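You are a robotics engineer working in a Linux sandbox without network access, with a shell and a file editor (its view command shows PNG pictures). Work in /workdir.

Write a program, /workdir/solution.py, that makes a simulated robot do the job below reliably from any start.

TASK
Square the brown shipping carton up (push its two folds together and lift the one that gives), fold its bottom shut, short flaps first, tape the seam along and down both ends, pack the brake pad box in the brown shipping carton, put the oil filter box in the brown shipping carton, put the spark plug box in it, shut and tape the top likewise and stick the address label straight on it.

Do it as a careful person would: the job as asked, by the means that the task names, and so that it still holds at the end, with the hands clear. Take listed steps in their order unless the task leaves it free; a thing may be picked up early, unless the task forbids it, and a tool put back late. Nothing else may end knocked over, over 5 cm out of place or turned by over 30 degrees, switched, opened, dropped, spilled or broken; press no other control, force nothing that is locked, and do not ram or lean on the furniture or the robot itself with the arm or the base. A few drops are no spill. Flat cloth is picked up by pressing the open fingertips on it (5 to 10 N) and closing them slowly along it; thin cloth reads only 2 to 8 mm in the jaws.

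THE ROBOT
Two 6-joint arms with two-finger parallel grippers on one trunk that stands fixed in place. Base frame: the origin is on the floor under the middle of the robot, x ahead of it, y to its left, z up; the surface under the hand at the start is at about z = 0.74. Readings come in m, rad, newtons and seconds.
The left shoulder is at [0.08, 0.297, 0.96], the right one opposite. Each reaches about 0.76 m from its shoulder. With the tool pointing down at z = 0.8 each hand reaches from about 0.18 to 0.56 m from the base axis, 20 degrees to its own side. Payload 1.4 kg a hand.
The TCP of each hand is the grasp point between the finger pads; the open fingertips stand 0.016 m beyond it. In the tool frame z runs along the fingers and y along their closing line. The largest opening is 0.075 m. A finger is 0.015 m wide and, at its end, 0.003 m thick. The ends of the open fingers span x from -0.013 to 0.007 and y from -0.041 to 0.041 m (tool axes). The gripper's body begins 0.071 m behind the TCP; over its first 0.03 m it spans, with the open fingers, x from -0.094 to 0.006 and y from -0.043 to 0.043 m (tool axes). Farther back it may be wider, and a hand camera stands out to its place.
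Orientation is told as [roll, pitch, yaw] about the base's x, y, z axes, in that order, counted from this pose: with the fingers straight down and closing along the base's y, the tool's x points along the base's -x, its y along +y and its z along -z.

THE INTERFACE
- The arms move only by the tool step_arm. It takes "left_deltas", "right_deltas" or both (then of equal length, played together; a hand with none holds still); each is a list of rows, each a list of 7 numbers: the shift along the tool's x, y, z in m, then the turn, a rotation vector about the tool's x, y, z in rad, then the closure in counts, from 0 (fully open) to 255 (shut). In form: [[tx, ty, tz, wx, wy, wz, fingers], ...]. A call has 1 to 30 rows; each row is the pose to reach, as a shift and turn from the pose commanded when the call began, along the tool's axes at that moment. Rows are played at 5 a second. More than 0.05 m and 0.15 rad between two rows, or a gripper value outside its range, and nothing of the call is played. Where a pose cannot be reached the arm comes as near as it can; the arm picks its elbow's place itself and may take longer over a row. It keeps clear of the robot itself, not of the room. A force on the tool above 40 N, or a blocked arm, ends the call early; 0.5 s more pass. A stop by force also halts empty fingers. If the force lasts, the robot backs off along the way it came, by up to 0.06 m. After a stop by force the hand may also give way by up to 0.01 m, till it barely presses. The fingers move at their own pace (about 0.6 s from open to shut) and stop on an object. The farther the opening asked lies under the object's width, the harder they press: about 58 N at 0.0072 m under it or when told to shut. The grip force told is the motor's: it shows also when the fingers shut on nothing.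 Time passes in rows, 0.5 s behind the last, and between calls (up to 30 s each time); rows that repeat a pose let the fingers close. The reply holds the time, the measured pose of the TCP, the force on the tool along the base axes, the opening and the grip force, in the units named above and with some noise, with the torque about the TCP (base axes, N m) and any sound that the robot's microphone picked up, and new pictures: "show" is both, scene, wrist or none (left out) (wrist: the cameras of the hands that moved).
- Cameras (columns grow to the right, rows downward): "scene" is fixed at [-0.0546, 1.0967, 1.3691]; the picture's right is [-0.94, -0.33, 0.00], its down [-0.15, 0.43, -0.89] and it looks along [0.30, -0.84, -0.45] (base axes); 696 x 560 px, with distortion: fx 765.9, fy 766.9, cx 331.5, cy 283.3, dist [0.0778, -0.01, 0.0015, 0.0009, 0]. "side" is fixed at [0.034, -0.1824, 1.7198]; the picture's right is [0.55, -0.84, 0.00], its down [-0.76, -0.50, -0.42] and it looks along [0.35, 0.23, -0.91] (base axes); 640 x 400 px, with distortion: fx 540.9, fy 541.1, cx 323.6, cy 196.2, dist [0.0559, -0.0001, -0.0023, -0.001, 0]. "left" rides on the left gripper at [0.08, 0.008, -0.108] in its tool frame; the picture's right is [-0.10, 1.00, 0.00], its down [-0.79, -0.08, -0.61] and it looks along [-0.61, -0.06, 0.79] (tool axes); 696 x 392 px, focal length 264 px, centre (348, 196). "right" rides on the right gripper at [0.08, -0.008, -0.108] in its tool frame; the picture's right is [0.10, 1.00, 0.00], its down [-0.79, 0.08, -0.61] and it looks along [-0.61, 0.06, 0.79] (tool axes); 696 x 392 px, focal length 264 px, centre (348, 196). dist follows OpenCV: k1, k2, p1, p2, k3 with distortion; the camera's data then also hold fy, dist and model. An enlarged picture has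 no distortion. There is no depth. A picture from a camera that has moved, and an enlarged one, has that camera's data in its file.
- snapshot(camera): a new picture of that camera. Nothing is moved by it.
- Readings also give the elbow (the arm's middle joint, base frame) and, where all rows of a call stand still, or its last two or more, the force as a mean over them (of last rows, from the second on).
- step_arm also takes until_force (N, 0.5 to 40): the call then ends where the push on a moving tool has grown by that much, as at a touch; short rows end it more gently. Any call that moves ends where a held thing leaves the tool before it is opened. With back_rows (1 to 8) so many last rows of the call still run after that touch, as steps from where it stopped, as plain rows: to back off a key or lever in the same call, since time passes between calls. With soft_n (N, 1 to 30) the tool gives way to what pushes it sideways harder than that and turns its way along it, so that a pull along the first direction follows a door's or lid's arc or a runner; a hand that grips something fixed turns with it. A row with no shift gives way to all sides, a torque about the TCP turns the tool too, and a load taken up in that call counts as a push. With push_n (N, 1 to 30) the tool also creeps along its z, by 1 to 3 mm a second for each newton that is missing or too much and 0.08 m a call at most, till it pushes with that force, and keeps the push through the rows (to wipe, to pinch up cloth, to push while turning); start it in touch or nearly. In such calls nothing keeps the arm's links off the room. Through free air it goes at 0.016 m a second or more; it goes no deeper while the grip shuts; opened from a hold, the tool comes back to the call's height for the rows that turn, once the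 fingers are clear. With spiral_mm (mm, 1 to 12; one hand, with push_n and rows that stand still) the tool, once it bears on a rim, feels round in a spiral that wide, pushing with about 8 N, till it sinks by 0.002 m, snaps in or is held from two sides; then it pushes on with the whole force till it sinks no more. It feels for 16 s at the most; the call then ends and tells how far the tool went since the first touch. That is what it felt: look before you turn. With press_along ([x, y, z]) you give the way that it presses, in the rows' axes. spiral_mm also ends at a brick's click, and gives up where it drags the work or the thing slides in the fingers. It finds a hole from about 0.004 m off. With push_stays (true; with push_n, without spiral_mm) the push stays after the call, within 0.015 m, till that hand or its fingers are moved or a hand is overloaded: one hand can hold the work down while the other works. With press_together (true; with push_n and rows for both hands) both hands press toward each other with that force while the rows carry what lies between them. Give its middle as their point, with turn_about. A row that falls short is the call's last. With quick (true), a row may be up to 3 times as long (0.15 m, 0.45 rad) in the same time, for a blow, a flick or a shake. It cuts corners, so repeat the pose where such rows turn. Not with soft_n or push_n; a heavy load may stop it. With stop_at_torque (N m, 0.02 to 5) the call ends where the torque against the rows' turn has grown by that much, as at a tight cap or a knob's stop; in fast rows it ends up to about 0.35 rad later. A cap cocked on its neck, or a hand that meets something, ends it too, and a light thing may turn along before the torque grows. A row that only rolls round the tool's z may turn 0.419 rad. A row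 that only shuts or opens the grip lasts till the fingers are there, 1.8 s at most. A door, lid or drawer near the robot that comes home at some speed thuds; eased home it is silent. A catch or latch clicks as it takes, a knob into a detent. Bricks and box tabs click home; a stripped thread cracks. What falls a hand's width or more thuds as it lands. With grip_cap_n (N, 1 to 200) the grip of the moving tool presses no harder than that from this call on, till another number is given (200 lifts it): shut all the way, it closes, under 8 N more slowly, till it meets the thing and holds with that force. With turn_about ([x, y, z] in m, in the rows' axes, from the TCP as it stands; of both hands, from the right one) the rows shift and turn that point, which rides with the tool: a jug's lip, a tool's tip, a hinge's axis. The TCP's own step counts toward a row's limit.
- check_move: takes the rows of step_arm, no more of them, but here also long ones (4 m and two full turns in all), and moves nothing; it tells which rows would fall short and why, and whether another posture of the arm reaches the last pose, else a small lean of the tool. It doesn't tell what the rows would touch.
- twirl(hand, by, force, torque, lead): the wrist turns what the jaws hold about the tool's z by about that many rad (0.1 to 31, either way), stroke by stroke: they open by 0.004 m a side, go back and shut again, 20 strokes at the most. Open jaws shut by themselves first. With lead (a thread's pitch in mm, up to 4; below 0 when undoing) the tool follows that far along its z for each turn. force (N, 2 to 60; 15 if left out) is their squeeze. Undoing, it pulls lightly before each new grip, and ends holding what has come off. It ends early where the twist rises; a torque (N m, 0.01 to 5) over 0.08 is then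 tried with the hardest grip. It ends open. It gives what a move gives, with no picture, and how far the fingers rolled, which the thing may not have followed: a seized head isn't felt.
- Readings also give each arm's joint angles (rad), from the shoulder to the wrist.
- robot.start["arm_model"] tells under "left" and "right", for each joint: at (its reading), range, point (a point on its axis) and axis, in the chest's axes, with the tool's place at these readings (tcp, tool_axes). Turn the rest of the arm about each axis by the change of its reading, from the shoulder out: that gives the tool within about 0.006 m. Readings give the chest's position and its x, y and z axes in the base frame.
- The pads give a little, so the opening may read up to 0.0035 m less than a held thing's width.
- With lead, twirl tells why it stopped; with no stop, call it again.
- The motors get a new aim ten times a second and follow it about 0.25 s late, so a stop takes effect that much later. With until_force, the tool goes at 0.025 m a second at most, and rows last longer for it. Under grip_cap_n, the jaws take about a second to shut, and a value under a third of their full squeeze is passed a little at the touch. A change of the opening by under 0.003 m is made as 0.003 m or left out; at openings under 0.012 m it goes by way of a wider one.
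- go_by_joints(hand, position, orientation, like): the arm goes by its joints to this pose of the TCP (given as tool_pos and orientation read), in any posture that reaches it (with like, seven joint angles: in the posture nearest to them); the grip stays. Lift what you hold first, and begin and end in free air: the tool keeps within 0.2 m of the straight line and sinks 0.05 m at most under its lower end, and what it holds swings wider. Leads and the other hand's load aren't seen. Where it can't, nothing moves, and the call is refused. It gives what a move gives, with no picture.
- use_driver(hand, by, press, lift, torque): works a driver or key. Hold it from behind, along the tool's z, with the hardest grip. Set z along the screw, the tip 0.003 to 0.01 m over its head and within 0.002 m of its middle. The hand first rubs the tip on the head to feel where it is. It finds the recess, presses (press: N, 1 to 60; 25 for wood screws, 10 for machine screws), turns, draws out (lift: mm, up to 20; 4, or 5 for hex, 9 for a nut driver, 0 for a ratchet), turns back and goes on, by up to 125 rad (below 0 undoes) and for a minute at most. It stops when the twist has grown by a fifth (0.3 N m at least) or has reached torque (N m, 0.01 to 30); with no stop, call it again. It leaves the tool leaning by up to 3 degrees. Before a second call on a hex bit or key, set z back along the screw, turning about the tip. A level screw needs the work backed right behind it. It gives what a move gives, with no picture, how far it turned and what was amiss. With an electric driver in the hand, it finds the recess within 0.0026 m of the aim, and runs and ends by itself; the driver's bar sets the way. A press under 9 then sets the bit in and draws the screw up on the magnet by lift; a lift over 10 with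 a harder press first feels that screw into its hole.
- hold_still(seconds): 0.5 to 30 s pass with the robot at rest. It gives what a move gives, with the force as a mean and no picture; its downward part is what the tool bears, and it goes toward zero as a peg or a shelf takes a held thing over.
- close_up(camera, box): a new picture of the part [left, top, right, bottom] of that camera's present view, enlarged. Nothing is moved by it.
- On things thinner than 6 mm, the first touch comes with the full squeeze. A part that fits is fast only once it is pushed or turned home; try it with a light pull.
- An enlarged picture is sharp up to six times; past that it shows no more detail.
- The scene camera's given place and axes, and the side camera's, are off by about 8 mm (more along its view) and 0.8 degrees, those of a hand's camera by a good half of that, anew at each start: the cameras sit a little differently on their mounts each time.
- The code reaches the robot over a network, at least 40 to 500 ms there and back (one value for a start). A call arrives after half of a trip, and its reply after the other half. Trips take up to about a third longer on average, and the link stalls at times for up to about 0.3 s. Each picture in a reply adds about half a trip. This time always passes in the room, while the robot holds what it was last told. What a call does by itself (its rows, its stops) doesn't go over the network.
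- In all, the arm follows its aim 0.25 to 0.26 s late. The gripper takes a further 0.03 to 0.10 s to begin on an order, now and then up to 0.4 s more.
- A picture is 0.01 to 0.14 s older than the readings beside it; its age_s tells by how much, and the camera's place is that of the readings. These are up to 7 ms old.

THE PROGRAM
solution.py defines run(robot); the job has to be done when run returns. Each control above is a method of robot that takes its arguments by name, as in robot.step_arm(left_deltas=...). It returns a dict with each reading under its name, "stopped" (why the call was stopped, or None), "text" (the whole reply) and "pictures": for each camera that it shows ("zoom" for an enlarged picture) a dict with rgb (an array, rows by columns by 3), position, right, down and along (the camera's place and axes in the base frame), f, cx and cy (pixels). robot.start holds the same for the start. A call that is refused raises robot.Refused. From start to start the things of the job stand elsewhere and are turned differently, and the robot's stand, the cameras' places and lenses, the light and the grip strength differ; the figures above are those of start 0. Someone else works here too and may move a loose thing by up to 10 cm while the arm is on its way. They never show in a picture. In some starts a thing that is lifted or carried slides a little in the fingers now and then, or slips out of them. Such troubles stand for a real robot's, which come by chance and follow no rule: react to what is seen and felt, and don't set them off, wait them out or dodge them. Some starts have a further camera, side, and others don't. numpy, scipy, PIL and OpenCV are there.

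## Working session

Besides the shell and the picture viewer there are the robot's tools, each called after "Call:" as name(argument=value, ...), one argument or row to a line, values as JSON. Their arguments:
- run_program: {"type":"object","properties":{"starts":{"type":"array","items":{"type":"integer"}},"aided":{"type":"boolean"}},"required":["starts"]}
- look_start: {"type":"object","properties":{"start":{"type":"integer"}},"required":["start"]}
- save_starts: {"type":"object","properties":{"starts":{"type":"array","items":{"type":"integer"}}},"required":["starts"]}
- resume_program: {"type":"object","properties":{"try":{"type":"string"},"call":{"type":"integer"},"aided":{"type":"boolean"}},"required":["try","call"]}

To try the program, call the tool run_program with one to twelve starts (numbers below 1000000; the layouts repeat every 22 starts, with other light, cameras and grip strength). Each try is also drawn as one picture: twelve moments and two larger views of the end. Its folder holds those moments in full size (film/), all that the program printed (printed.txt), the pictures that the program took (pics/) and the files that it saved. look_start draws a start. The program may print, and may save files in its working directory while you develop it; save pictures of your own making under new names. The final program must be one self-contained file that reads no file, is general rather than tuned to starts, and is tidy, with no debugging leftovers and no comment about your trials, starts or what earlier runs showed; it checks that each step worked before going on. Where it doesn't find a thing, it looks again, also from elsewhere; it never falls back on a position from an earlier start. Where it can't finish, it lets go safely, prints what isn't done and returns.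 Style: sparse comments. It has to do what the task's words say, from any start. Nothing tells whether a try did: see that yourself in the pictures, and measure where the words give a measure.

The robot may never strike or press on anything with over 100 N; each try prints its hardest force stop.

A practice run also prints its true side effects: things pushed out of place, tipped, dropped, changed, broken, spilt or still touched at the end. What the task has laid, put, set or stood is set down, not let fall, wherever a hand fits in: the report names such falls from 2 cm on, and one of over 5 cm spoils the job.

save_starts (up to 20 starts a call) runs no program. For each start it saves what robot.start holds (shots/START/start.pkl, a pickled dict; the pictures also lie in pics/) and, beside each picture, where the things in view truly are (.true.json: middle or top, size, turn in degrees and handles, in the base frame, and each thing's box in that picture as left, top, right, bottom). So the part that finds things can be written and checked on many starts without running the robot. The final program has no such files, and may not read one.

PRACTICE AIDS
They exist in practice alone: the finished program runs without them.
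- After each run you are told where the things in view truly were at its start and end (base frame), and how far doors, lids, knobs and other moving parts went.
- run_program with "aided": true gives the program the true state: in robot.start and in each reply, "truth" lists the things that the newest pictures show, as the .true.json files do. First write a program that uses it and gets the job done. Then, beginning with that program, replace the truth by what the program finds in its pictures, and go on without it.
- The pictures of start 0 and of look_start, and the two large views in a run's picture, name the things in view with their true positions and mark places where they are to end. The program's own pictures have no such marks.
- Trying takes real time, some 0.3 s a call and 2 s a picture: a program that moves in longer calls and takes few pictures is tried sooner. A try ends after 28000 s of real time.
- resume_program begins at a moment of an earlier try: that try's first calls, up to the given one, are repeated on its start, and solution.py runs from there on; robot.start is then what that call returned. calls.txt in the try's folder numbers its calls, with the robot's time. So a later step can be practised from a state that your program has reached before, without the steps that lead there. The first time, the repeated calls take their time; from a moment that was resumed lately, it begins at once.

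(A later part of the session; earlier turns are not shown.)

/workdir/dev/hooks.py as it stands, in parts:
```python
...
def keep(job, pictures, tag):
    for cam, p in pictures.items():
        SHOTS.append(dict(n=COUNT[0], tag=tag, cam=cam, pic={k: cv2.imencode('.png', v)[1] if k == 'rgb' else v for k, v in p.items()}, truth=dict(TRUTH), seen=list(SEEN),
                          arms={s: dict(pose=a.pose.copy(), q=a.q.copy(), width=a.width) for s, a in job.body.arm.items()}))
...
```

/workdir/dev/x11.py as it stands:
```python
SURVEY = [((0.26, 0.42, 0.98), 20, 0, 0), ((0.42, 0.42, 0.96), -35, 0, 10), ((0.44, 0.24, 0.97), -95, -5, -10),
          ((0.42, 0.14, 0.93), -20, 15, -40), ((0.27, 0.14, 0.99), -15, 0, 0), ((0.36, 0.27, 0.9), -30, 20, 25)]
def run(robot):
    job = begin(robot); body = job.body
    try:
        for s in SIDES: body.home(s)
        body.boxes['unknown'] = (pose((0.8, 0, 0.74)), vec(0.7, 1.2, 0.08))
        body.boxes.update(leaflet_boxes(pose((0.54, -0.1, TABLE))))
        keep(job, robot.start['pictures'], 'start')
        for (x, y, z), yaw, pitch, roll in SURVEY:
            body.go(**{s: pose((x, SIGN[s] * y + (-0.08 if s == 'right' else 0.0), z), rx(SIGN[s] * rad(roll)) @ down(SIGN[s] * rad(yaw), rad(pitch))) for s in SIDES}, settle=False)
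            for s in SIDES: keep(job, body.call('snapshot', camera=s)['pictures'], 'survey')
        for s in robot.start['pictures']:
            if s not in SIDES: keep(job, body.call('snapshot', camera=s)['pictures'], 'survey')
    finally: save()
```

Call:
run_program(
  starts=[11,12,13,14,15,16,17,18,19,20,21],
  aided=true,
)

```text
start 11: the program ran to its end; ended at 22 s after 22 calls; force stops 0; side effects: none; picture: runs/034_start11/film.png
truly, at the start (base frame, m): brown shipping carton middle [0.522, -0.08, 0.742], turned -90.0 degrees; brake pad box middle [0.494, 0.118, 0.754], turned -90.0 degrees; brown shipping carton inside top [0.478, -0.08, 0.818], turned -90.0 degrees; oil filter box middle [0.705, 0.173, 0.761], turned -176.0 degrees; spark plug box middle [0.573, 0.159, 0.752], turned -102.0 degrees; address label middle [0.638, -0.426, 0.815], turned -94.0 degrees; brown shipping carton front bottom flap middle [0.434, -0.08, 0.742], turned to 0.0 degrees (shut 90.0, open 0.0); brown shipping carton back bottom flap middle [0.432, -0.23, 0.751], turned to 0.0 degrees (shut 90.0, open 0.0); brown shipping carton left bottom flap middle [0.438, -0.05, 0.748], turned to 0.0 degrees (shut 90.0, open 0.0); brown shipping carton right bottom flap middle [0.436, -0.26, 0.744], turned to -0.0 degrees (shut 90.0, open 0.0); brown shipping carton back wall middle [0.521, -0.23, 0.751], turned to 178.0 degrees (shut 90.0, open 0.0); brown shipping carton left wall middle [0.523, -0.05, 0.748], turned to 2.0 degrees (shut 90.0, open 0.0); brown shipping carton right wall middle [0.521, -0.261, 0.744], turned to 2.0 degrees (shut 90.0, open 0.0); brown shipping carton left top flap middle [0.608, -0.051, 0.748], turned to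 0.0 degrees (shut 90.0, open 0.0); brown shipping carton front top flap middle [0.611, -0.081, 0.742], turned to 0.0 degrees (shut 90.0, open 0.0); brown shipping carton back top flap middle [0.61, -0.231, 0.751], turned to 0.0 degrees (shut 90.0, open 0.0)
truly, at the end (base frame, m): brown shipping carton middle [0.522, -0.08, 0.742], turned -90.0 degrees; brake pad box middle [0.494, 0.118, 0.754], turned -90.0 degrees; brown shipping carton inside top [0.478, -0.08, 0.818], turned -90.0 degrees; oil filter box middle [0.705, 0.173, 0.761], turned -176.0 degrees; spark plug box middle [0.573, 0.159, 0.752], turned -102.0 degrees; address label middle [0.638, -0.426, 0.815], turned -94.0 degrees; brown shipping carton right bottom flap middle [0.436, -0.26, 0.744], turned to -0.0 degrees (shut 90.0, open 0.0); brown shipping carton back bottom flap middle [0.432, -0.23, 0.751], turned to 0.0 degrees (shut 90.0, open 0.0); brown shipping carton right wall middle [0.521, -0.261, 0.744], turned to 2.0 degrees (shut 90.0, open 0.0); brown shipping carton back wall middle [0.521, -0.23, 0.751], turned to 178.0 degrees (shut 90.0, open 0.0); brown shipping carton right top flap middle [0.606, -0.261, 0.744], turned to -0.0 degrees (shut 90.0, open 0.0); brown shipping carton back top flap middle [0.61, -0.231, 0.751], turned to 0.0 degrees (shut 90.0, open 0.0); brown shipping carton front bottom flap middle [0.434, -0.08, 0.742], turned to 0.0 degrees (shut 90.0, open 0.0); label feeder middle [0.664, -0.428, 0.777], turned -94.0 degrees; brown shipping carton left bottom flap middle [0.438, -0.05, 0.748], turned to 0.0 degrees (shut 90.0, open 0.0); brown shipping carton left wall middle [0.523, -0.05, 0.748], turned to 2.0 degrees (shut 90.0, open 0.0)
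truly, parts that move: brown shipping carton front bottom flap turns from 90 (shut) to 0 (open) degrees: 0 at the start, 0 to 0 on the way, 0 at the end; brown shipping carton back bottom flap turns from 90 (shut) to 0 (open) degrees: 0 at the start, 0 to 0 on the way, 0 at the end; brown shipping carton left bottom flap turns from 90 (shut) to 0 (open) degrees: 0 at the start, 0 to 0 on the way, 0 at the end; brown shipping carton right bottom flap turns from 90 (shut) to 0 (open) degrees: -0 at the start, -0 to -0 on the way, -0 at the end; brown shipping carton back wall turns from 90 (shut) to 0 (open) degrees: 178 at the start, 178 to 178 on the way, 178 at the end; brown shipping carton left wall turns from 90 (shut) to 0 (open) degrees: 2 at the start, 2 to 2 on the way, 2 at the end; brown shipping carton right wall turns from 90 (shut) to 0 (open) degrees: 2 at the start, 2 to 2 on the way, 2 at the end; brown shipping carton left top flap turns from 90 (shut) to 0 (open) degrees: 0 at the start, 0 to 0 on the way, 0 at the end

start 12: the program ran to its end; ended at 23 s after 22 calls; force stops 0; side effects: none; picture: runs/034_start12/film.png
truly, at the start (base frame, m): brown shipping carton middle [0.43, 0.042, 0.742], turned -68.0 degrees; brake pad box middle [0.472, 0.236, 0.754], turned 151.0 degrees; brown shipping carton inside top [0.389, 0.025, 0.818], turned -68.0 degrees; oil filter box middle [0.657, 0.139, 0.761], turned 173.0 degrees; spark plug box middle [0.465, 0.368, 0.752], turned 124.0 degrees; address label middle [0.567, -0.323, 0.815], turned -106.0 degrees; brown shipping carton left wall middle [0.419, 0.07, 0.748], turned to 2.0 degrees (shut 90.0, open 0.0); brown shipping carton left bottom flap middle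 [0.34, 0.038, 0.748], turned to 0.0 degrees (shut 90.0, open 0.0); brown shipping carton left top flap middle [0.497, 0.102, 0.748], turned to 0.0 degrees (shut 90.0, open 0.0); brown shipping carton front bottom flap middle [0.348, 0.008, 0.742], turned to 0.0 degrees (shut 90.0, open 0.0); brown shipping carton front top flap middle [0.512, 0.076, 0.742], turned to 0.0 degrees (shut 90.0, open 0.0); brown shipping carton back bottom flap middle [0.405, -0.13, 0.751], turned to 0.0 degrees (shut 90.0, open 0.0); brown shipping carton right bottom flap middle [0.42, -0.157, 0.744], turned to -0.0 degrees (shut 90.0, open 0.0); brown shipping carton back wall middle [0.487, -0.097, 0.751], turned to 178.0 degrees (shut 90.0, open 0.0); brown shipping carton right wall middle [0.498, -0.125, 0.744], turned to 2.0 degrees (shut 90.0, open 0.0); brown shipping carton back top flap middle [0.569, -0.063, 0.751], turned to 0.0 degrees (shut 90.0, open 0.0)
truly, at the end (base frame, m): brown shipping carton middle [0.43, 0.042, 0.742], turned -68.0 degrees; brake pad box middle [0.472, 0.236, 0.754], turned 151.0 degrees; brown shipping carton inside top [0.389, 0.025, 0.818], turned -68.0 degrees; oil filter box middle [0.657, 0.139, 0.761], turned 173.0 degrees; spark plug box middle [0.465, 0.368, 0.752], turned 124.0 degrees; address label middle [0.567, -0.323, 0.815], turned -106.0 degrees; brown shipping carton right bottom flap middle [0.42, -0.157, 0.744], turned to -0.0 degrees (shut 90.0, open 0.0); red tape gun middle [0.491, -0.499, 0.769], turned -12.0 degrees; brown shipping carton left wall middle [0.419, 0.07, 0.748], turned to 2.0 degrees (shut 90.0, open 0.0); brown shipping carton left top flap middle [0.497, 0.102, 0.748], turned to 0.0 degrees (shut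 90.0, open 0.0); label feeder middle [0.592, -0.33, 0.777], turned -106.0 degrees; brown shipping carton back bottom flap middle [0.405, -0.13, 0.751], turned to 0.0 degrees (shut 90.0, open 0.0); brown shipping carton left bottom flap middle [0.34, 0.038, 0.748], turned to 0.0 degrees (shut 90.0, open 0.0); brown shipping carton front top flap middle [0.512, 0.076, 0.742], turned to 0.0 degrees (shut 90.0, open 0.0); brown shipping carton front bottom flap middle [0.348, 0.008, 0.742], turned to 0.0 degrees (shut 90.0, open 0.0); brown shipping carton right wall middle [0.498, -0.125, 0.744], turned to 2.0 degrees (shut 90.0, open 0.0)
truly, parts that move: brown shipping carton left wall turns from 90 (shut) to 0 (open) degrees: 2 at the start, 2 to 2 on the way, 2 at the end; brown shipping carton left bottom flap turns from 90 (shut) to 0 (open) degrees: 0 at the start, 0 to 0 on the way, 0 at the end; brown shipping carton left top flap turns from 90 (shut) to 0 (open) degrees: 0 at the start, 0 to 0 on the way, 0 at the end; brown shipping carton front bottom flap turns from 90 (shut) to 0 (open) degrees: 0 at the start, 0 to 0 on the way, 0 at the end; brown shipping carton front top flap turns from 90 (shut) to 0 (open) degrees: 0 at the start, 0 to 0 on the way, 0 at the end; brown shipping carton back bottom flap turns from 90 (shut) to 0 (open) degrees: 0 at the start, 0 to 0 on the way, 0 at the end; brown shipping carton right bottom flap turns from 90 (shut) to 0 (open) degrees: -0 at the start, -0 to -0 on the way, -0 at the end; brown shipping carton back wall turns from 90 (shut) to 0 (open) degrees: 178 at the start, 178 to 178 on the way, 178 at the end

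start 13: the program ran to its end; ended at 23 s after 22 calls; force stops 0; side effects: none; picture: runs/034_start13/film.png
truly, at the start (base frame, m): brown shipping carton middle [0.36, -0.004, 0.742], turned -79.0 degrees; brake pad box middle [0.609, 0.14, 0.754], turned 154.0 degrees; brown shipping carton inside top [0.316, -0.013, 0.818], turned -79.0 degrees; oil filter box middle [0.461, 0.182, 0.761], turned 164.0 degrees; spark plug box middle [0.383, 0.281, 0.752], turned 52.0 degrees; address label middle [0.421, -0.406, 0.815], turned -84.0 degrees; brown shipping carton back bottom flap middle [0.3, -0.168, 0.751], turned to 0.0 degrees (shut 90.0, open 0.0); brown shipping carton back wall middle [0.387, -0.152, 0.751], turned to 178.0 degrees (shut 90.0, open 0.0); brown shipping carton right bottom flap middle [0.31, -0.197, 0.744], turned to -0.0 degrees (shut 90.0, open 0.0); brown shipping carton right wall middle [0.393, -0.181, 0.744], turned to 2.0 degrees (shut 90.0, open 0.0); brown shipping carton front bottom flap middle [0.272, -0.021, 0.742], turned to 0.0 degrees (shut 90.0, open 0.0); brown shipping carton left bottom flap middle [0.271, 0.009, 0.748], turned to 0.0 degrees (shut 90.0, open 0.0); brown shipping carton left wall middle [0.354, 0.025, 0.748], turned to 2.0 degrees (shut 90.0, open 0.0); brown shipping carton back top flap middle [0.475, -0.135, 0.751], turned to 0.0 degrees (shut 90.0, open 0.0); brown shipping carton left top flap middle [0.437, 0.041, 0.748], turned to 0.0 degrees (shut 90.0, open 0.0); brown shipping carton right top flap middle [0.477, -0.165, 0.744], turned to -0.0 degrees (shut 90.0, open 0.0)
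truly, at the end (base frame, m): brown shipping carton middle [0.36, -0.004, 0.742], turned -79.0 degrees; brake pad box middle [0.609, 0.14, 0.754], turned 154.0 degrees; brown shipping carton inside top [0.316, -0.013, 0.818], turned -79.0 degrees; oil filter box middle [0.461, 0.182, 0.761], turned 164.0 degrees; spark plug box middle [0.383, 0.281, 0.752], turned 52.0 degrees; address label middle [0.421, -0.406, 0.815], turned -84.0 degrees; label feeder middle [0.446, -0.403, 0.777], turned -84.0 degrees; brown shipping carton right bottom flap middle [0.31, -0.197, 0.744], turned to -0.0 degrees (shut 90.0, open 0.0); brown shipping carton right wall middle [0.393, -0.181, 0.744], turned to 2.0 degrees (shut 90.0, open 0.0); brown shipping carton back bottom flap middle [0.3, -0.168, 0.751], turned to 0.0 degrees (shut 90.0, open 0.0); brown shipping carton back wall middle [0.387, -0.152, 0.751], turned to 178.0 degrees (shut 90.0, open 0.0); brown shipping carton right top flap middle [0.477, -0.165, 0.744], turned to -0.0 degrees (shut 90.0, open 0.0); brown shipping carton back top flap middle [0.475, -0.135, 0.751], turned to 0.0 degrees (shut 90.0, open 0.0); brown shipping carton left top flap middle [0.437, 0.041, 0.748], turned to 0.0 degrees (shut 90.0, open 0.0); brown shipping carton left wall middle [0.354, 0.025, 0.748], turned to 2.0 degrees (shut 90.0, open 0.0); red tape gun middle [0.486, -0.574, 0.769], turned 1.0 degrees
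truly, parts that move: brown shipping carton back bottom flap turns from 90 (shut) to 0 (open) degrees: 0 at the start, 0 to 0 on the way, 0 at the end; brown shipping carton back wall turns from 90 (shut) to 0 (open) degrees: 178 at the start, 178 to 178 on the way, 178 at the end; brown shipping carton right bottom flap turns from 90 (shut) to 0 (open) degrees: -0 at the start, -0 to -0 on the way, -0 at the end; brown shipping carton right wall turns from 90 (shut) to 0 (open) degrees: 2 at the start, 2 to 2 on the way, 2 at the end; brown shipping carton front bottom flap turns from 90 (shut) to 0 (open) degrees: 0 at the start, 0 to 0 on the way, 0 at the end; brown shipping carton left bottom flap turns from 90 (shut) to 0 (open) degrees: 0 at the start, 0 to 0 on the way, 0 at the end; brown shipping carton left wall turns from 90 (shut) to 0 (open) degrees: 2 at the start, 2 to 2 on the way, 2 at the end; brown shipping carton back top flap turns from 90 (shut) to 0 (open) degrees: 0 at the start, 0 to 0 on the way, 0 at the end

start 14: the program ran to its end; ended at 21 s after 22 calls; force stops 0; side effects: none; picture: runs/034_start14/film.png
truly, at the start (base frame, m): brown shipping carton middle [0.303, -0.039, 0.742], turned -87.0 degrees; brake pad box middle [0.304, 0.163, 0.754], turned 123.0 degrees; brown shipping carton inside top [0.259, -0.041, 0.818], turned -87.0 degrees; oil filter box middle [0.45, 0.183, 0.761], turned -128.0 degrees; spark plug box middle [0.322, 0.319, 0.752], turned -81.0 degrees; address label middle [0.386, -0.36, 0.815], turned -107.0 degrees; brown shipping carton back wall middle [0.311, -0.188, 0.751], turned to 178.0 degrees (shut 90.0, open 0.0); brown shipping carton back bottom flap middle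 [0.222, -0.193, 0.751], turned to 0.0 degrees (shut 90.0, open 0.0); brown shipping carton back top flap middle [0.4, -0.184, 0.751], turned to 0.0 degrees (shut 90.0, open 0.0); brown shipping carton left wall middle [0.302, -0.009, 0.748], turned to 2.0 degrees (shut 90.0, open 0.0); brown shipping carton front bottom flap middle [0.215, -0.043, 0.742], turned to 0.0 degrees (shut 90.0, open 0.0); brown shipping carton front top flap middle [0.392, -0.034, 0.742], turned to 0.0 degrees (shut 90.0, open 0.0); brown shipping carton left bottom flap middle [0.217, -0.013, 0.748], turned to 0.0 degrees (shut 90.0, open 0.0); brown shipping carton left top flap middle [0.387, -0.004, 0.748], turned to 0.0 degrees (shut 90.0, open 0.0); label feeder middle [0.411, -0.368, 0.777], turned -107.0 degrees; leaflet middle [0.656, -0.208, 0.873], turned -94.0 degrees
truly, at the end (base frame, m): brown shipping carton middle [0.303, -0.039, 0.742], turned -87.0 degrees; brake pad box middle [0.304, 0.163, 0.754], turned 123.0 degrees; brown shipping carton inside top [0.259, -0.041, 0.818], turned -87.0 degrees; oil filter box middle [0.45, 0.183, 0.761], turned -128.0 degrees; spark plug box middle [0.322, 0.319, 0.752], turned -81.0 degrees; address label middle [0.386, -0.36, 0.815], turned -107.0 degrees; label feeder middle [0.411, -0.368, 0.777], turned -107.0 degrees; brown shipping carton right wall middle [0.312, -0.219, 0.744], turned to 2.0 degrees (shut 90.0, open 0.0); brown shipping carton back wall middle [0.311, -0.188, 0.751], turned to 178.0 degrees (shut 90.0, open 0.0); brown shipping carton back top flap middle [0.4, -0.184, 0.751], turned to 0.0 degrees (shut 90.0, open 0.0); red tape gun middle [0.406, -0.535, 0.769], turned -5.0 degrees; brown shipping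 carton right bottom flap middle [0.228, -0.223, 0.744], turned to -0.0 degrees (shut 90.0, open 0.0); brown shipping carton back bottom flap middle [0.222, -0.193, 0.751], turned to 0.0 degrees (shut 90.0, open 0.0); brown shipping carton left top flap middle [0.387, -0.004, 0.748], turned to 0.0 degrees (shut 90.0, open 0.0); brown shipping carton left wall middle [0.302, -0.009, 0.748], turned to 2.0 degrees (shut 90.0, open 0.0); leaflet middle [0.656, -0.208, 0.873], turned -94.0 degrees
truly, parts that move: brown shipping carton back wall turns from 90 (shut) to 0 (open) degrees: 178 at the start, 178 to 178 on the way, 178 at the end; brown shipping carton back bottom flap turns from 90 (shut) to 0 (open) degrees: 0 at the start, 0 to 0 on the way, 0 at the end; brown shipping carton back top flap turns from 90 (shut) to 0 (open) degrees: 0 at the start, 0 to 0 on the way, 0 at the end; brown shipping carton left wall turns from 90 (shut) to 0 (open) degrees: 2 at the start, 2 to 2 on the way, 2 at the end; brown shipping carton front bottom flap turns from 90 (shut) to 0 (open) degrees: 0 at the start, 0 to 0 on the way, 0 at the end; brown shipping carton front top flap turns from 90 (shut) to 0 (open) degrees: 0 at the start, 0 to 0 on the way, 0 at the end; brown shipping carton left bottom flap turns from 90 (shut) to 0 (open) degrees: 0 at the start, 0 to 0 on the way, 0 at the end; brown shipping carton left top flap turns from 90 (shut) to 0 (open) degrees: 0 at the start, 0 to 0 on the way, 0 at the end

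start 15: the program ran to its end; ended at 26 s after 22 calls; force stops 0; side effects: none; picture: runs/034_start15/film.png
truly, at the start (base frame, m): brown shipping carton middle [0.42, 0.007, 0.742], turned -93.0 degrees; brake pad box middle [0.613, 0.117, 0.754], turned -101.0 degrees; brown shipping carton inside top [0.375, 0.009, 0.818], turned -93.0 degrees; oil filter box middle [0.398, 0.328, 0.761], turned 10.0 degrees; spark plug box middle [0.332, 0.176, 0.752], turned -48.0 degrees; address label middle [0.497, -0.352, 0.815], turned -93.0 degrees; brown shipping carton left bottom flap middle [0.337, 0.041, 0.748], turned to 0.0 degrees (shut 90.0, open 0.0); brown shipping carton front bottom flap middle [0.331, 0.011, 0.742], turned to 0.0 degrees (shut 90.0, open 0.0); brown shipping carton left wall middle [0.421, 0.037, 0.748], turned to 2.0 degrees (shut 90.0, open 0.0); brown shipping carton back bottom flap middle [0.324, -0.138, 0.751], turned to 0.0 degrees (shut 90.0, open 0.0); brown shipping carton back wall middle [0.412, -0.143, 0.751], turned to 178.0 degrees (shut 90.0, open 0.0); brown shipping carton left top flap middle [0.506, 0.033, 0.748], turned to 0.0 degrees (shut 90.0, open 0.0); brown shipping carton front top flap middle [0.509, 0.003, 0.742], turned to 0.0 degrees (shut 90.0, open 0.0); brown shipping carton back top flap middle [0.501, -0.147, 0.751], turned to 0.0 degrees (shut 90.0, open 0.0); label feeder middle [0.523, -0.354, 0.777], turned -93.0 degrees
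truly, at the end (base frame, m): brown shipping carton middle [0.42, 0.007, 0.742], turned -93.0 degrees; brake pad box middle [0.613, 0.117, 0.754], turned -101.0 degrees; brown shipping carton inside top [0.375, 0.009, 0.818], turned -93.0 degrees; oil filter box middle [0.398, 0.328, 0.761], turned 10.0 degrees; spark plug box middle [0.332, 0.176, 0.752], turned -48.0 degrees; address label middle [0.497, -0.352, 0.815], turned -93.0 degrees; red tape gun middle [0.429, -0.474, 0.769], turned -3.0 degrees; label feeder middle [0.523, -0.354, 0.777], turned -93.0 degrees; brown shipping carton right bottom flap middle [0.326, -0.169, 0.744], turned to -0.0 degrees (shut 90.0, open 0.0); brown shipping carton right wall middle [0.411, -0.173, 0.744], turned to 2.0 degrees (shut 90.0, open 0.0); brown shipping carton back wall middle [0.412, -0.143, 0.751], turned to 178.0 degrees (shut 90.0, open 0.0); brown shipping carton back bottom flap middle [0.324, -0.138, 0.751], turned to 0.0 degrees (shut 90.0, open 0.0); brown shipping carton right top flap middle [0.496, -0.177, 0.744], turned to -0.0 degrees (shut 90.0, open 0.0); brown shipping carton left bottom flap middle [0.337, 0.041, 0.748], turned to 0.0 degrees (shut 90.0, open 0.0); brown shipping carton left wall middle [0.421, 0.037, 0.748], turned to 2.0 degrees (shut 90.0, open 0.0); brown shipping carton back top flap middle [0.501, -0.147, 0.751], turned to 0.0 degrees (shut 90.0, open 0.0)
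truly, parts that move: brown shipping carton left bottom flap turns from 90 (shut) to 0 (open) degrees: 0 at the start, 0 to 0 on the way, 0 at the end; brown shipping carton front bottom flap turns from 90 (shut) to 0 (open) degrees: 0 at the start, 0 to 0 on the way, 0 at the end; brown shipping carton left wall turns from 90 (shut) to 0 (open) degrees: 2 at the start, 2 to 2 on the way, 2 at the end; brown shipping carton back bottom flap turns from 90 (shut) to 0 (open) degrees: 0 at the start, 0 to 0 on the way, 0 at the end; brown shipping carton back wall turns from 90 (shut) to 0 (open) degrees: 178 at the start, 178 to 178 on the way, 178 at the end; brown shipping carton left top flap turns from 90 (shut) to 0 (open) degrees: 0 at the start, 0 to 0 on the way, 0 at the end; brown shipping carton front top flap turns from 90 (shut) to 0 (open) degrees: 0 at the start, 0 to 0 on the way, 0 at the end; brown shipping carton back top flap turns from 90 (shut) to 0 (open) degrees: 0 at the start, 0 to 0 on the way, 0 at the end

start 16: the program ran to its end; ended at 19 s after 22 calls; force stops 0; side effects: none; picture: runs/034_start16/film.png
truly, at the start (base frame, m): brown shipping carton middle [0.418, 0.034, 0.742], turned -76.0 degrees; brake pad box middle [0.39, 0.229, 0.754], turned 144.0 degrees; brown shipping carton inside top [0.375, 0.023, 0.818], turned -76.0 degrees; oil filter box middle [0.636, -0.092, 0.761], turned 138.0 degrees; spark plug box middle [0.594, 0.152, 0.752], turned -113.0 degrees; address label middle [0.505, -0.283, 0.815], turned -91.0 degrees; brown shipping carton back bottom flap middle [0.369, -0.133, 0.751], turned to 0.0 degrees (shut 90.0, open 0.0); brown shipping carton left bottom flap middle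 [0.328, 0.043, 0.748], turned to 0.0 degrees (shut 90.0, open 0.0); brown shipping carton left wall middle [0.41, 0.063, 0.748], turned to 2.0 degrees (shut 90.0, open 0.0); brown shipping carton front bottom flap middle [0.332, 0.012, 0.742], turned to 0.0 degrees (shut 90.0, open 0.0); brown shipping carton back wall middle [0.455, -0.111, 0.751], turned to 178.0 degrees (shut 90.0, open 0.0); brown shipping carton left top flap middle [0.493, 0.084, 0.748], turned to 0.0 degrees (shut 90.0, open 0.0); brown shipping carton front top flap middle [0.504, 0.056, 0.742], turned to 0.0 degrees (shut 90.0, open 0.0); brown shipping carton back top flap middle [0.541, -0.089, 0.751], turned to 0.0 degrees (shut 90.0, open 0.0); label feeder middle [0.531, -0.283, 0.777], turned -91.0 degrees
truly, at the end (base frame, m): brown shipping carton middle [0.418, 0.034, 0.742], turned -76.0 degrees; brake pad box middle [0.39, 0.229, 0.754], turned 144.0 degrees; brown shipping carton inside top [0.375, 0.023, 0.818], turned -76.0 degrees; oil filter box middle [0.636, -0.092, 0.761], turned 138.0 degrees; spark plug box middle [0.594, 0.152, 0.752], turned -113.0 degrees; address label middle [0.505, -0.283, 0.815], turned -91.0 degrees; label feeder middle [0.531, -0.283, 0.777], turned -91.0 degrees; brown shipping carton right bottom flap middle [0.38, -0.161, 0.744], turned to -0.0 degrees (shut 90.0, open 0.0); brown shipping carton back bottom flap middle [0.369, -0.133, 0.751], turned to 0.0 degrees (shut 90.0, open 0.0); brown shipping carton left wall middle [0.41, 0.063, 0.748], turned to 2.0 degrees (shut 90.0, open 0.0); brown shipping carton left top flap middle [0.493, 0.084, 0.748], turned to 0.0 degrees (shut 90.0, open 0.0); brown shipping carton left bottom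 flap middle [0.328, 0.043, 0.748], turned to 0.0 degrees (shut 90.0, open 0.0); brown shipping carton right wall middle [0.462, -0.14, 0.744], turned to 2.0 degrees (shut 90.0, open 0.0); brown shipping carton back wall middle [0.455, -0.111, 0.751], turned to 178.0 degrees (shut 90.0, open 0.0); red tape gun middle [0.571, -0.472, 0.769], turned -16.0 degrees; brown shipping carton front top flap middle [0.504, 0.056, 0.742], turned to 0.0 degrees (shut 90.0, open 0.0)
truly, parts that move: brown shipping carton back bottom flap turns from 90 (shut) to 0 (open) degrees: 0 at the start, 0 to 0 on the way, 0 at the end; brown shipping carton left bottom flap turns from 90 (shut) to 0 (open) degrees: 0 at the start, 0 to 0 on the way, 0 at the end; brown shipping carton left wall turns from 90 (shut) to 0 (open) degrees: 2 at the start, 2 to 2 on the way, 2 at the end; brown shipping carton front bottom flap turns from 90 (shut) to 0 (open) degrees: 0 at the start, 0 to 0 on the way, 0 at the end; brown shipping carton back wall turns from 90 (shut) to 0 (open) degrees: 178 at the start, 178 to 178 on the way, 178 at the end; brown shipping carton left top flap turns from 90 (shut) to 0 (open) degrees: 0 at the start, 0 to 0 on the way, 0 at the end; brown shipping carton front top flap turns from 90 (shut) to 0 (open) degrees: 0 at the start, 0 to 0 on the way, 0 at the end; brown shipping carton back top flap turns from 90 (shut) to 0 (open) degrees: 0 at the start, 0 to 0 on the way, 0 at the end

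start 17: the program ran to its end; ended at 20 s after 22 calls; force stops 0; side effects: none; picture: runs/034_start17/film.png
truly, at the start (base frame, m): brown shipping carton middle [0.447, -0.067, 0.742], turned -75.0 degrees; brake pad box middle [0.673, -0.065, 0.754], turned 59.0 degrees; brown shipping carton inside top [0.403, -0.078, 0.818], turned -75.0 degrees; oil filter box middle [0.52, 0.235, 0.761], turned 115.0 degrees; spark plug box middle [0.642, 0.069, 0.752], turned 36.0 degrees; address label middle [0.58, -0.372, 0.815], turned -78.0 degrees; brown shipping carton front bottom flap middle [0.361, -0.089, 0.742], turned to 0.0 degrees (shut 90.0, open 0.0); brown shipping carton left bottom flap middle [0.357, -0.059, 0.748], turned to 0.0 degrees (shut 90.0, open 0.0); brown shipping carton back bottom flap middle [0.398, -0.235, 0.751], turned to 0.0 degrees (shut 90.0, open 0.0); brown shipping carton left wall middle [0.439, -0.038, 0.748], turned to 2.0 degrees (shut 90.0, open 0.0); brown shipping carton right bottom flap middle [0.409, -0.263, 0.744], turned to -0.0 degrees (shut 90.0, open 0.0); brown shipping carton back wall middle [0.484, -0.212, 0.751], turned to 178.0 degrees (shut 90.0, open 0.0); brown shipping carton right wall middle [0.492, -0.242, 0.744], turned to 2.0 degrees (shut 90.0, open 0.0); brown shipping carton left top flap middle [0.521, -0.017, 0.748], turned to 0.0 degrees (shut 90.0, open 0.0); brown shipping carton front top flap middle [0.532, -0.045, 0.742], turned to 0.0 degrees (shut 90.0, open 0.0); brown shipping carton back top flap middle [0.57, -0.19, 0.751], turned to 0.0 degrees (shut 90.0, open 0.0)
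truly, at the end (base frame, m): brown shipping carton middle [0.447, -0.067, 0.742], turned -75.0 degrees; brake pad box middle [0.673, -0.065, 0.754], turned 59.0 degrees; brown shipping carton inside top [0.403, -0.078, 0.818], turned -75.0 degrees; oil filter box middle [0.52, 0.235, 0.761], turned 115.0 degrees; spark plug box middle [0.642, 0.069, 0.752], turned 36.0 degrees; address label middle [0.58, -0.372, 0.815], turned -78.0 degrees; brown shipping carton right bottom flap middle [0.409, -0.263, 0.744], turned to -0.0 degrees (shut 90.0, open 0.0); brown shipping carton back bottom flap middle [0.398, -0.235, 0.751], turned to 0.0 degrees (shut 90.0, open 0.0); brown shipping carton right wall middle [0.492, -0.242, 0.744], turned to 2.0 degrees (shut 90.0, open 0.0); brown shipping carton back wall middle [0.484, -0.212, 0.751], turned to 178.0 degrees (shut 90.0, open 0.0); label feeder middle [0.606, -0.367, 0.777], turned -78.0 degrees; red tape gun middle [0.531, -0.542, 0.769], turned 12.0 degrees; brown shipping carton front bottom flap middle [0.361, -0.089, 0.742], turned to 0.0 degrees (shut 90.0, open 0.0); brown shipping carton back top flap middle [0.57, -0.19, 0.751], turned to 0.0 degrees (shut 90.0, open 0.0); brown shipping carton left bottom flap middle [0.357, -0.059, 0.748], turned to 0.0 degrees (shut 90.0, open 0.0); brown shipping carton left wall middle [0.439, -0.038, 0.748], turned to 2.0 degrees (shut 90.0, open 0.0)
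truly, parts that move: brown shipping carton front bottom flap turns from 90 (shut) to 0 (open) degrees: 0 at the start, 0 to 0 on the way, 0 at the end; brown shipping carton left bottom flap turns from 90 (shut) to 0 (open) degrees: 0 at the start, 0 to 0 on the way, 0 at the end; brown shipping carton back bottom flap turns from 90 (shut) to 0 (open) degrees: 0 at the start, 0 to 0 on the way, 0 at the end; brown shipping carton left wall turns from 90 (shut) to 0 (open) degrees: 2 at the start, 2 to 2 on the way, 2 at the end; brown shipping carton right bottom flap turns from 90 (shut) to 0 (open) degrees: -0 at the start, -0 to -0 on the way, -0 at the end; brown shipping carton back wall turns from 90 (shut) to 0 (open) degrees: 178 at the start, 178 to 178 on the way, 178 at the end; brown shipping carton right wall turns from 90 (shut) to 0 (open) degrees: 2 at the start, 2 to 2 on the way, 2 at the end; brown shipping carton left top flap turns from 90 (shut) to 0 (open) degrees: 0 at the start, 0 to 0 on the way, 0 at the end

start 18: the program ran to its end; ended at 22 s after 22 calls; force stops 0; side effects: none; picture: runs/034_start18/film.png
truly, at the start (base frame, m): brown shipping carton middle [0.436, -0.034, 0.742], turned -51.0 degrees; brake pad box middle [0.408, 0.23, 0.754], turned 42.0 degrees; brown shipping carton inside top [0.401, -0.062, 0.818], turned -51.0 degrees; oil filter box middle [0.552, 0.243, 0.761], turned 30.0 degrees; spark plug box middle [0.403, 0.377, 0.752], turned -75.0 degrees; address label middle [0.611, -0.304, 0.815], turned -77.0 degrees; brown shipping carton left bottom flap middle [0.351, -0.063, 0.748], turned to 0.0 degrees (shut 90.0, open 0.0); brown shipping carton front bottom flap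 middle [0.366, -0.089, 0.742], turned to 0.0 degrees (shut 90.0, open 0.0); brown shipping carton left wall middle [0.417, -0.011, 0.748], turned to 2.0 degrees (shut 90.0, open 0.0); brown shipping carton back bottom flap middle [0.46, -0.207, 0.751], turned to 0.0 degrees (shut 90.0, open 0.0); brown shipping carton left top flap middle [0.484, 0.042, 0.748], turned to 0.0 degrees (shut 90.0, open 0.0); brown shipping carton right bottom flap middle [0.482, -0.228, 0.744], turned to -0.0 degrees (shut 90.0, open 0.0); brown shipping carton back wall middle [0.529, -0.151, 0.751], turned to 178.0 degrees (shut 90.0, open 0.0); brown shipping carton front top flap middle [0.505, 0.021, 0.742], turned to 0.0 degrees (shut 90.0, open 0.0); brown shipping carton back top flap middle [0.599, -0.096, 0.751], turned to 0.0 degrees (shut 90.0, open 0.0); label feeder middle [0.636, -0.298, 0.777], turned -77.0 degrees
truly, at the end (base frame, m): brown shipping carton middle [0.436, -0.034, 0.742], turned -51.0 degrees; brake pad box middle [0.408, 0.23, 0.754], turned 42.0 degrees; brown shipping carton inside top [0.401, -0.062, 0.818], turned -51.0 degrees; oil filter box middle [0.552, 0.243, 0.761], turned 30.0 degrees; spark plug box middle [0.403, 0.377, 0.752], turned -75.0 degrees; address label middle [0.611, -0.304, 0.815], turned -77.0 degrees; brown shipping carton back bottom flap middle [0.46, -0.207, 0.751], turned to 0.0 degrees (shut 90.0, open 0.0); brown shipping carton right bottom flap middle [0.482, -0.228, 0.744], turned to -0.0 degrees (shut 90.0, open 0.0); red tape gun middle [0.524, -0.505, 0.769], turned 15.0 degrees; brown shipping carton back wall middle [0.529, -0.151, 0.751], turned to 178.0 degrees (shut 90.0, open 0.0); brown shipping carton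 left top flap middle [0.484, 0.042, 0.748], turned to 0.0 degrees (shut 90.0, open 0.0); brown shipping carton front bottom flap middle [0.366, -0.089, 0.742], turned to 0.0 degrees (shut 90.0, open 0.0); label feeder middle [0.636, -0.298, 0.777], turned -77.0 degrees; brown shipping carton left bottom flap middle [0.351, -0.063, 0.748], turned to 0.0 degrees (shut 90.0, open 0.0); brown shipping carton left wall middle [0.417, -0.011, 0.748], turned to 2.0 degrees (shut 90.0, open 0.0); brown shipping carton front top flap middle [0.505, 0.021, 0.742], turned to 0.0 degrees (shut 90.0, open 0.0)
truly, parts that move: brown shipping carton left bottom flap turns from 90 (shut) to 0 (open) degrees: 0 at the start, 0 to 0 on the way, 0 at the end; brown shipping carton front bottom flap turns from 90 (shut) to 0 (open) degrees: 0 at the start, 0 to 0 on the way, 0 at the end; brown shipping carton left wall turns from 90 (shut) to 0 (open) degrees: 2 at the start, 2 to 2 on the way, 2 at the end; brown shipping carton back bottom flap turns from 90 (shut) to 0 (open) degrees: 0 at the start, 0 to 0 on the way, 0 at the end; brown shipping carton left top flap turns from 90 (shut) to 0 (open) degrees: 0 at the start, 0 to 0 on the way, 0 at the end; brown shipping carton right bottom flap turns from 90 (shut) to 0 (open) degrees: -0 at the start, -0 to -0 on the way, -0 at the end; brown shipping carton back wall turns from 90 (shut) to 0 (open) degrees: 178 at the start, 178 to 178 on the way, 178 at the end; brown shipping carton front top flap turns from 90 (shut) to 0 (open) degrees: 0 at the start, 0 to 0 on the way, 0 at the end

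start 19: the program ran to its end; ended at 28 s after 22 calls; force stops 0; side effects: none; picture: runs/034_start19/film.png
truly, at the start (base frame, m): brown shipping carton middle [0.499, -0.122, 0.742], turned -70.0 degrees; brake pad box middle [0.48, 0.065, 0.754], turned 175.0 degrees; brown shipping carton inside top [0.457, -0.137, 0.818], turned -70.0 degrees; oil filter box middle [0.694, 0.119, 0.761], turned -124.0 degrees; spark plug box middle [0.532, 0.154, 0.752], turned 86.0 degrees; address label middle [0.568, -0.441, 0.815], turned -114.0 degrees; brown shipping carton front bottom flap middle [0.416, -0.152, 0.742], turned to 0.0 degrees (shut 90.0, open 0.0); brown shipping carton left bottom flap middle [0.409, -0.123, 0.748], turned to 0.0 degrees (shut 90.0, open 0.0); brown shipping carton back bottom flap middle [0.467, -0.293, 0.751], turned to 0.0 degrees (shut 90.0, open 0.0); brown shipping carton right bottom flap middle [0.481, -0.32, 0.744], turned to -0.0 degrees (shut 90.0, open 0.0); brown shipping carton left wall middle [0.489, -0.094, 0.748], turned to 2.0 degrees (shut 90.0, open 0.0); brown shipping carton back wall middle [0.55, -0.263, 0.751], turned to 178.0 degrees (shut 90.0, open 0.0); brown shipping carton right wall middle [0.561, -0.291, 0.744], turned to 2.0 degrees (shut 90.0, open 0.0); brown shipping carton left top flap middle [0.569, -0.065, 0.748], turned to 0.0 degrees (shut 90.0, open 0.0); brown shipping carton front top flap middle [0.583, -0.092, 0.742], turned to 0.0 degrees (shut 90.0, open 0.0); brown shipping carton back top flap middle [0.634, -0.233, 0.751], turned to 0.0 degrees (shut 90.0, open 0.0)
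truly, at the end (base frame, m): brown shipping carton middle [0.499, -0.122, 0.742], turned -70.0 degrees; brake pad box middle [0.48, 0.065, 0.754], turned 175.0 degrees; brown shipping carton inside top [0.457, -0.137, 0.818], turned -70.0 degrees; oil filter box middle [0.694, 0.119, 0.761], turned -124.0 degrees; spark plug box middle [0.532, 0.154, 0.752], turned 86.0 degrees; address label middle [0.568, -0.441, 0.815], turned -114.0 degrees; brown shipping carton back bottom flap middle [0.467, -0.293, 0.751], turned to 0.0 degrees (shut 90.0, open 0.0); brown shipping carton right bottom flap middle [0.481, -0.32, 0.744], turned to -0.0 degrees (shut 90.0, open 0.0); brown shipping carton front bottom flap middle [0.416, -0.152, 0.742], turned to 0.0 degrees (shut 90.0, open 0.0); brown shipping carton back wall middle [0.55, -0.263, 0.751], turned to 178.0 degrees (shut 90.0, open 0.0); brown shipping carton right wall middle [0.561, -0.291, 0.744], turned to 2.0 degrees (shut 90.0, open 0.0); brown shipping carton left bottom flap middle [0.409, -0.123, 0.748], turned to 0.0 degrees (shut 90.0, open 0.0); label feeder middle [0.591, -0.452, 0.777], turned -114.0 degrees; brown shipping carton left wall middle [0.489, -0.094, 0.748], turned to 2.0 degrees (shut 90.0, open 0.0); brown shipping carton right top flap middle [0.64, -0.262, 0.744], turned to -0.0 degrees (shut 90.0, open 0.0); brown shipping carton back top flap middle [0.634, -0.233, 0.751], turned to 0.0 degrees (shut 90.0, open 0.0)
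truly, parts that move: brown shipping carton front bottom flap turns from 90 (shut) to 0 (open) degrees: 0 at the start, 0 to 0 on the way, 0 at the end; brown shipping carton left bottom flap turns from 90 (shut) to 0 (open) degrees: 0 at the start, 0 to 0 on the way, 0 at the end; brown shipping carton back bottom flap turns from 90 (shut) to 0 (open) degrees: 0 at the start, 0 to 0 on the way, 0 at the end; brown shipping carton right bottom flap turns from 90 (shut) to 0 (open) degrees: -0 at the start, -0 to -0 on the way, -0 at the end; brown shipping carton left wall turns from 90 (shut) to 0 (open) degrees: 2 at the start, 2 to 2 on the way, 2 at the end; brown shipping carton back wall turns from 90 (shut) to 0 (open) degrees: 178 at the start, 178 to 178 on the way, 178 at the end; brown shipping carton right wall turns from 90 (shut) to 0 (open) degrees: 2 at the start, 2 to 2 on the way, 2 at the end; brown shipping carton left top flap turns from 90 (shut) to 0 (open) degrees: 0 at the start, 0 to 0 on the way, 0 at the end

start 20: the program ran to its end; ended at 32 s after 22 calls; force stops 0; side effects: none; picture: runs/034_start20/film.png
truly, at the start (base frame, m): brown shipping carton middle [0.48, -0.097, 0.742], turned -83.0 degrees; brake pad box middle [0.482, 0.136, 0.754], turned 116.0 degrees; brown shipping carton inside top [0.435, -0.103, 0.818], turned -83.0 degrees; oil filter box middle [0.631, 0.068, 0.761], turned 145.0 degrees; spark plug box middle [0.365, 0.106, 0.752], turned 106.0 degrees; address label middle [0.56, -0.412, 0.815], turned -81.0 degrees; brown shipping carton back bottom flap middle [0.409, -0.257, 0.751], turned to 0.0 degrees (shut 90.0, open 0.0); brown shipping carton front bottom flap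 middle [0.391, -0.108, 0.742], turned to 0.0 degrees (shut 90.0, open 0.0); brown shipping carton left bottom flap middle [0.392, -0.078, 0.748], turned to 0.0 degrees (shut 90.0, open 0.0); brown shipping carton right bottom flap middle [0.416, -0.286, 0.744], turned to -0.0 degrees (shut 90.0, open 0.0); brown shipping carton back wall middle [0.497, -0.246, 0.751], turned to 178.0 degrees (shut 90.0, open 0.0); brown shipping carton left wall middle [0.476, -0.068, 0.748], turned to 2.0 degrees (shut 90.0, open 0.0); brown shipping carton right wall middle [0.501, -0.276, 0.744], turned to 2.0 degrees (shut 90.0, open 0.0); brown shipping carton back top flap middle [0.585, -0.236, 0.751], turned to 0.0 degrees (shut 90.0, open 0.0); brown shipping carton front top flap middle [0.568, -0.087, 0.742], turned to 0.0 degrees (shut 90.0, open 0.0); brown shipping carton left top flap middle [0.56, -0.058, 0.748], turned to 0.0 degrees (shut 90.0, open 0.0)
truly, at the end (base frame, m): brake pad box middle [0.482, 0.136, 0.754], turned 116.0 degrees; brown shipping carton inside top [0.435, -0.103, 0.818], turned -83.0 degrees; oil filter box middle [0.631, 0.068, 0.761], turned 145.0 degrees; spark plug box middle [0.365, 0.106, 0.752], turned 106.0 degrees; address label middle [0.56, -0.412, 0.815], turned -81.0 degrees; brown shipping carton right bottom flap middle [0.416, -0.286, 0.744], turned to -0.0 degrees (shut 90.0, open 0.0); brown shipping carton back bottom flap middle [0.409, -0.257, 0.751], turned to 0.0 degrees (shut 90.0, open 0.0); brown shipping carton right wall middle [0.501, -0.276, 0.744], turned to 2.0 degrees (shut 90.0, open 0.0); brown shipping carton back wall middle [0.497, -0.246, 0.751], turned to 178.0 degrees (shut 90.0, open 0.0);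 label feeder middle [0.586, -0.408, 0.777], turned -81.0 degrees; brown shipping carton front bottom flap middle [0.391, -0.108, 0.742], turned to 0.0 degrees (shut 90.0, open 0.0); brown shipping carton back top flap middle [0.585, -0.236, 0.751], turned to 0.0 degrees (shut 90.0, open 0.0); brown shipping carton left bottom flap middle [0.392, -0.078, 0.748], turned to 0.0 degrees (shut 90.0, open 0.0); red tape gun middle [0.54, -0.561, 0.769], turned -3.0 degrees; brown shipping carton left wall middle [0.476, -0.068, 0.748], turned to 2.0 degrees (shut 90.0, open 0.0); brown shipping carton front top flap middle [0.568, -0.087, 0.742], turned to 0.0 degrees (shut 90.0, open 0.0)
truly, parts that move: brown shipping carton back bottom flap turns from 90 (shut) to 0 (open) degrees: 0 at the start, 0 to 0 on the way, 0 at the end; brown shipping carton front bottom flap turns from 90 (shut) to 0 (open) degrees: 0 at the start, 0 to 0 on the way, 0 at the end; brown shipping carton left bottom flap turns from 90 (shut) to 0 (open) degrees: 0 at the start, 0 to 0 on the way, 0 at the end; brown shipping carton right bottom flap turns from 90 (shut) to 0 (open) degrees: -0 at the start, -0 to -0 on the way, -0 at the end; brown shipping carton back wall turns from 90 (shut) to 0 (open) degrees: 178 at the start, 178 to 178 on the way, 178 at the end; brown shipping carton left wall turns from 90 (shut) to 0 (open) degrees: 2 at the start, 2 to 2 on the way, 2 at the end; brown shipping carton right wall turns from 90 (shut) to 0 (open) degrees: 2 at the start, 2 to 2 on the way, 2 at the end; brown shipping carton back top flap turns from 90 (shut) to 0 (open) degrees: 0 at the start, 0 to 0 on the way, 0 at the end

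start 21: the program ran to its end; ended at 22 s after 22 calls; force stops 0; side effects: none; picture: runs/034_start21/film.png
truly, at the start (base frame, m): brown shipping carton middle [0.347, 0.015, 0.742], turned -87.0 degrees; brake pad box middle [0.355, 0.221, 0.754], turned 178.0 degrees; brown shipping carton inside top [0.303, 0.013, 0.818], turned -87.0 degrees; oil filter box middle [0.392, 0.363, 0.761], turned -8.0 degrees; spark plug box middle [0.237, 0.334, 0.752], turned 96.0 degrees; address label middle [0.463, -0.334, 0.815], turned -87.0 degrees; brown shipping carton back bottom flap middle [0.267, -0.139, 0.751], turned to 0.0 degrees (shut 90.0, open 0.0); brown shipping carton front bottom flap middle [0.259, 0.01, 0.742], turned to 0.0 degrees (shut 90.0, open 0.0); brown shipping carton left bottom flap middle [0.261, 0.04, 0.748], turned to 0.0 degrees (shut 90.0, open 0.0); brown shipping carton left wall middle [0.346, 0.045, 0.748], turned to 2.0 degrees (shut 90.0, open 0.0); brown shipping carton back wall middle [0.356, -0.134, 0.751], turned to 178.0 degrees (shut 90.0, open 0.0); brown shipping carton left top flap middle [0.43, 0.05, 0.748], turned to 0.0 degrees (shut 90.0, open 0.0); brown shipping carton front top flap middle [0.436, 0.02, 0.742], turned to 0.0 degrees (shut 90.0, open 0.0); brown shipping carton back top flap middle [0.445, -0.129, 0.751], turned to 0.0 degrees (shut 90.0, open 0.0); label feeder middle [0.489, -0.332, 0.777], turned -87.0 degrees; leaflet middle [0.696, -0.06, 0.873], turned -87.0 degrees
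truly, at the end (base frame, m): brown shipping carton middle [0.347, 0.015, 0.742], turned -87.0 degrees; brake pad box middle [0.355, 0.221, 0.754], turned 178.0 degrees; brown shipping carton inside top [0.303, 0.013, 0.818], turned -87.0 degrees; oil filter box middle [0.392, 0.363, 0.761], turned -8.0 degrees; spark plug box middle [0.237, 0.334, 0.752], turned 96.0 degrees; address label middle [0.463, -0.334, 0.815], turned -87.0 degrees; label feeder middle [0.489, -0.332, 0.777], turned -87.0 degrees; red tape gun middle [0.408, -0.462, 0.769], turned 3.0 degrees; brown shipping carton right wall middle [0.358, -0.165, 0.744], turned to 2.0 degrees (shut 90.0, open 0.0); brown shipping carton right bottom flap middle [0.273, -0.169, 0.744], turned to -0.0 degrees (shut 90.0, open 0.0); brown shipping carton right top flap middle [0.443, -0.159, 0.744], turned to -0.0 degrees (shut 90.0, open 0.0); brown shipping carton back wall middle [0.356, -0.134, 0.751], turned to 178.0 degrees (shut 90.0, open 0.0); brown shipping carton back bottom flap middle [0.267, -0.139, 0.751], turned to 0.0 degrees (shut 90.0, open 0.0); brown shipping carton left wall middle [0.346, 0.045, 0.748], turned to 2.0 degrees (shut 90.0, open 0.0); brown shipping carton back top flap middle [0.445, -0.129, 0.751], turned to 0.0 degrees (shut 90.0, open 0.0); brown shipping carton left top flap middle [0.43, 0.05, 0.748], turned to 0.0 degrees (shut 90.0, open 0.0)
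truly, parts that move: brown shipping carton back bottom flap turns from 90 (shut) to 0 (open) degrees: 0 at the start, 0 to 0 on the way, 0 at the end; brown shipping carton front bottom flap turns from 90 (shut) to 0 (open) degrees: 0 at the start, 0 to 0 on the way, 0 at the end; brown shipping carton left bottom flap turns from 90 (shut) to 0 (open) degrees: 0 at the start, 0 to 0 on the way, 0 at the end; brown shipping carton left wall turns from 90 (shut) to 0 (open) degrees: 2 at the start, 2 to 2 on the way, 2 at the end; brown shipping carton back wall turns from 90 (shut) to 0 (open) degrees: 178 at the start, 178 to 178 on the way, 178 at the end; brown shipping carton left top flap turns from 90 (shut) to 0 (open) degrees: 0 at the start, 0 to 0 on the way, 0 at the end; brown shipping carton front top flap turns from 90 (shut) to 0 (open) degrees: 0 at the start, 0 to 0 on the way, 0 at the end; brown shipping carton back top flap turns from 90 (shut) to 0 (open) degrees: 0 at the start, 0 to 0 on the way, 0 at the end
```

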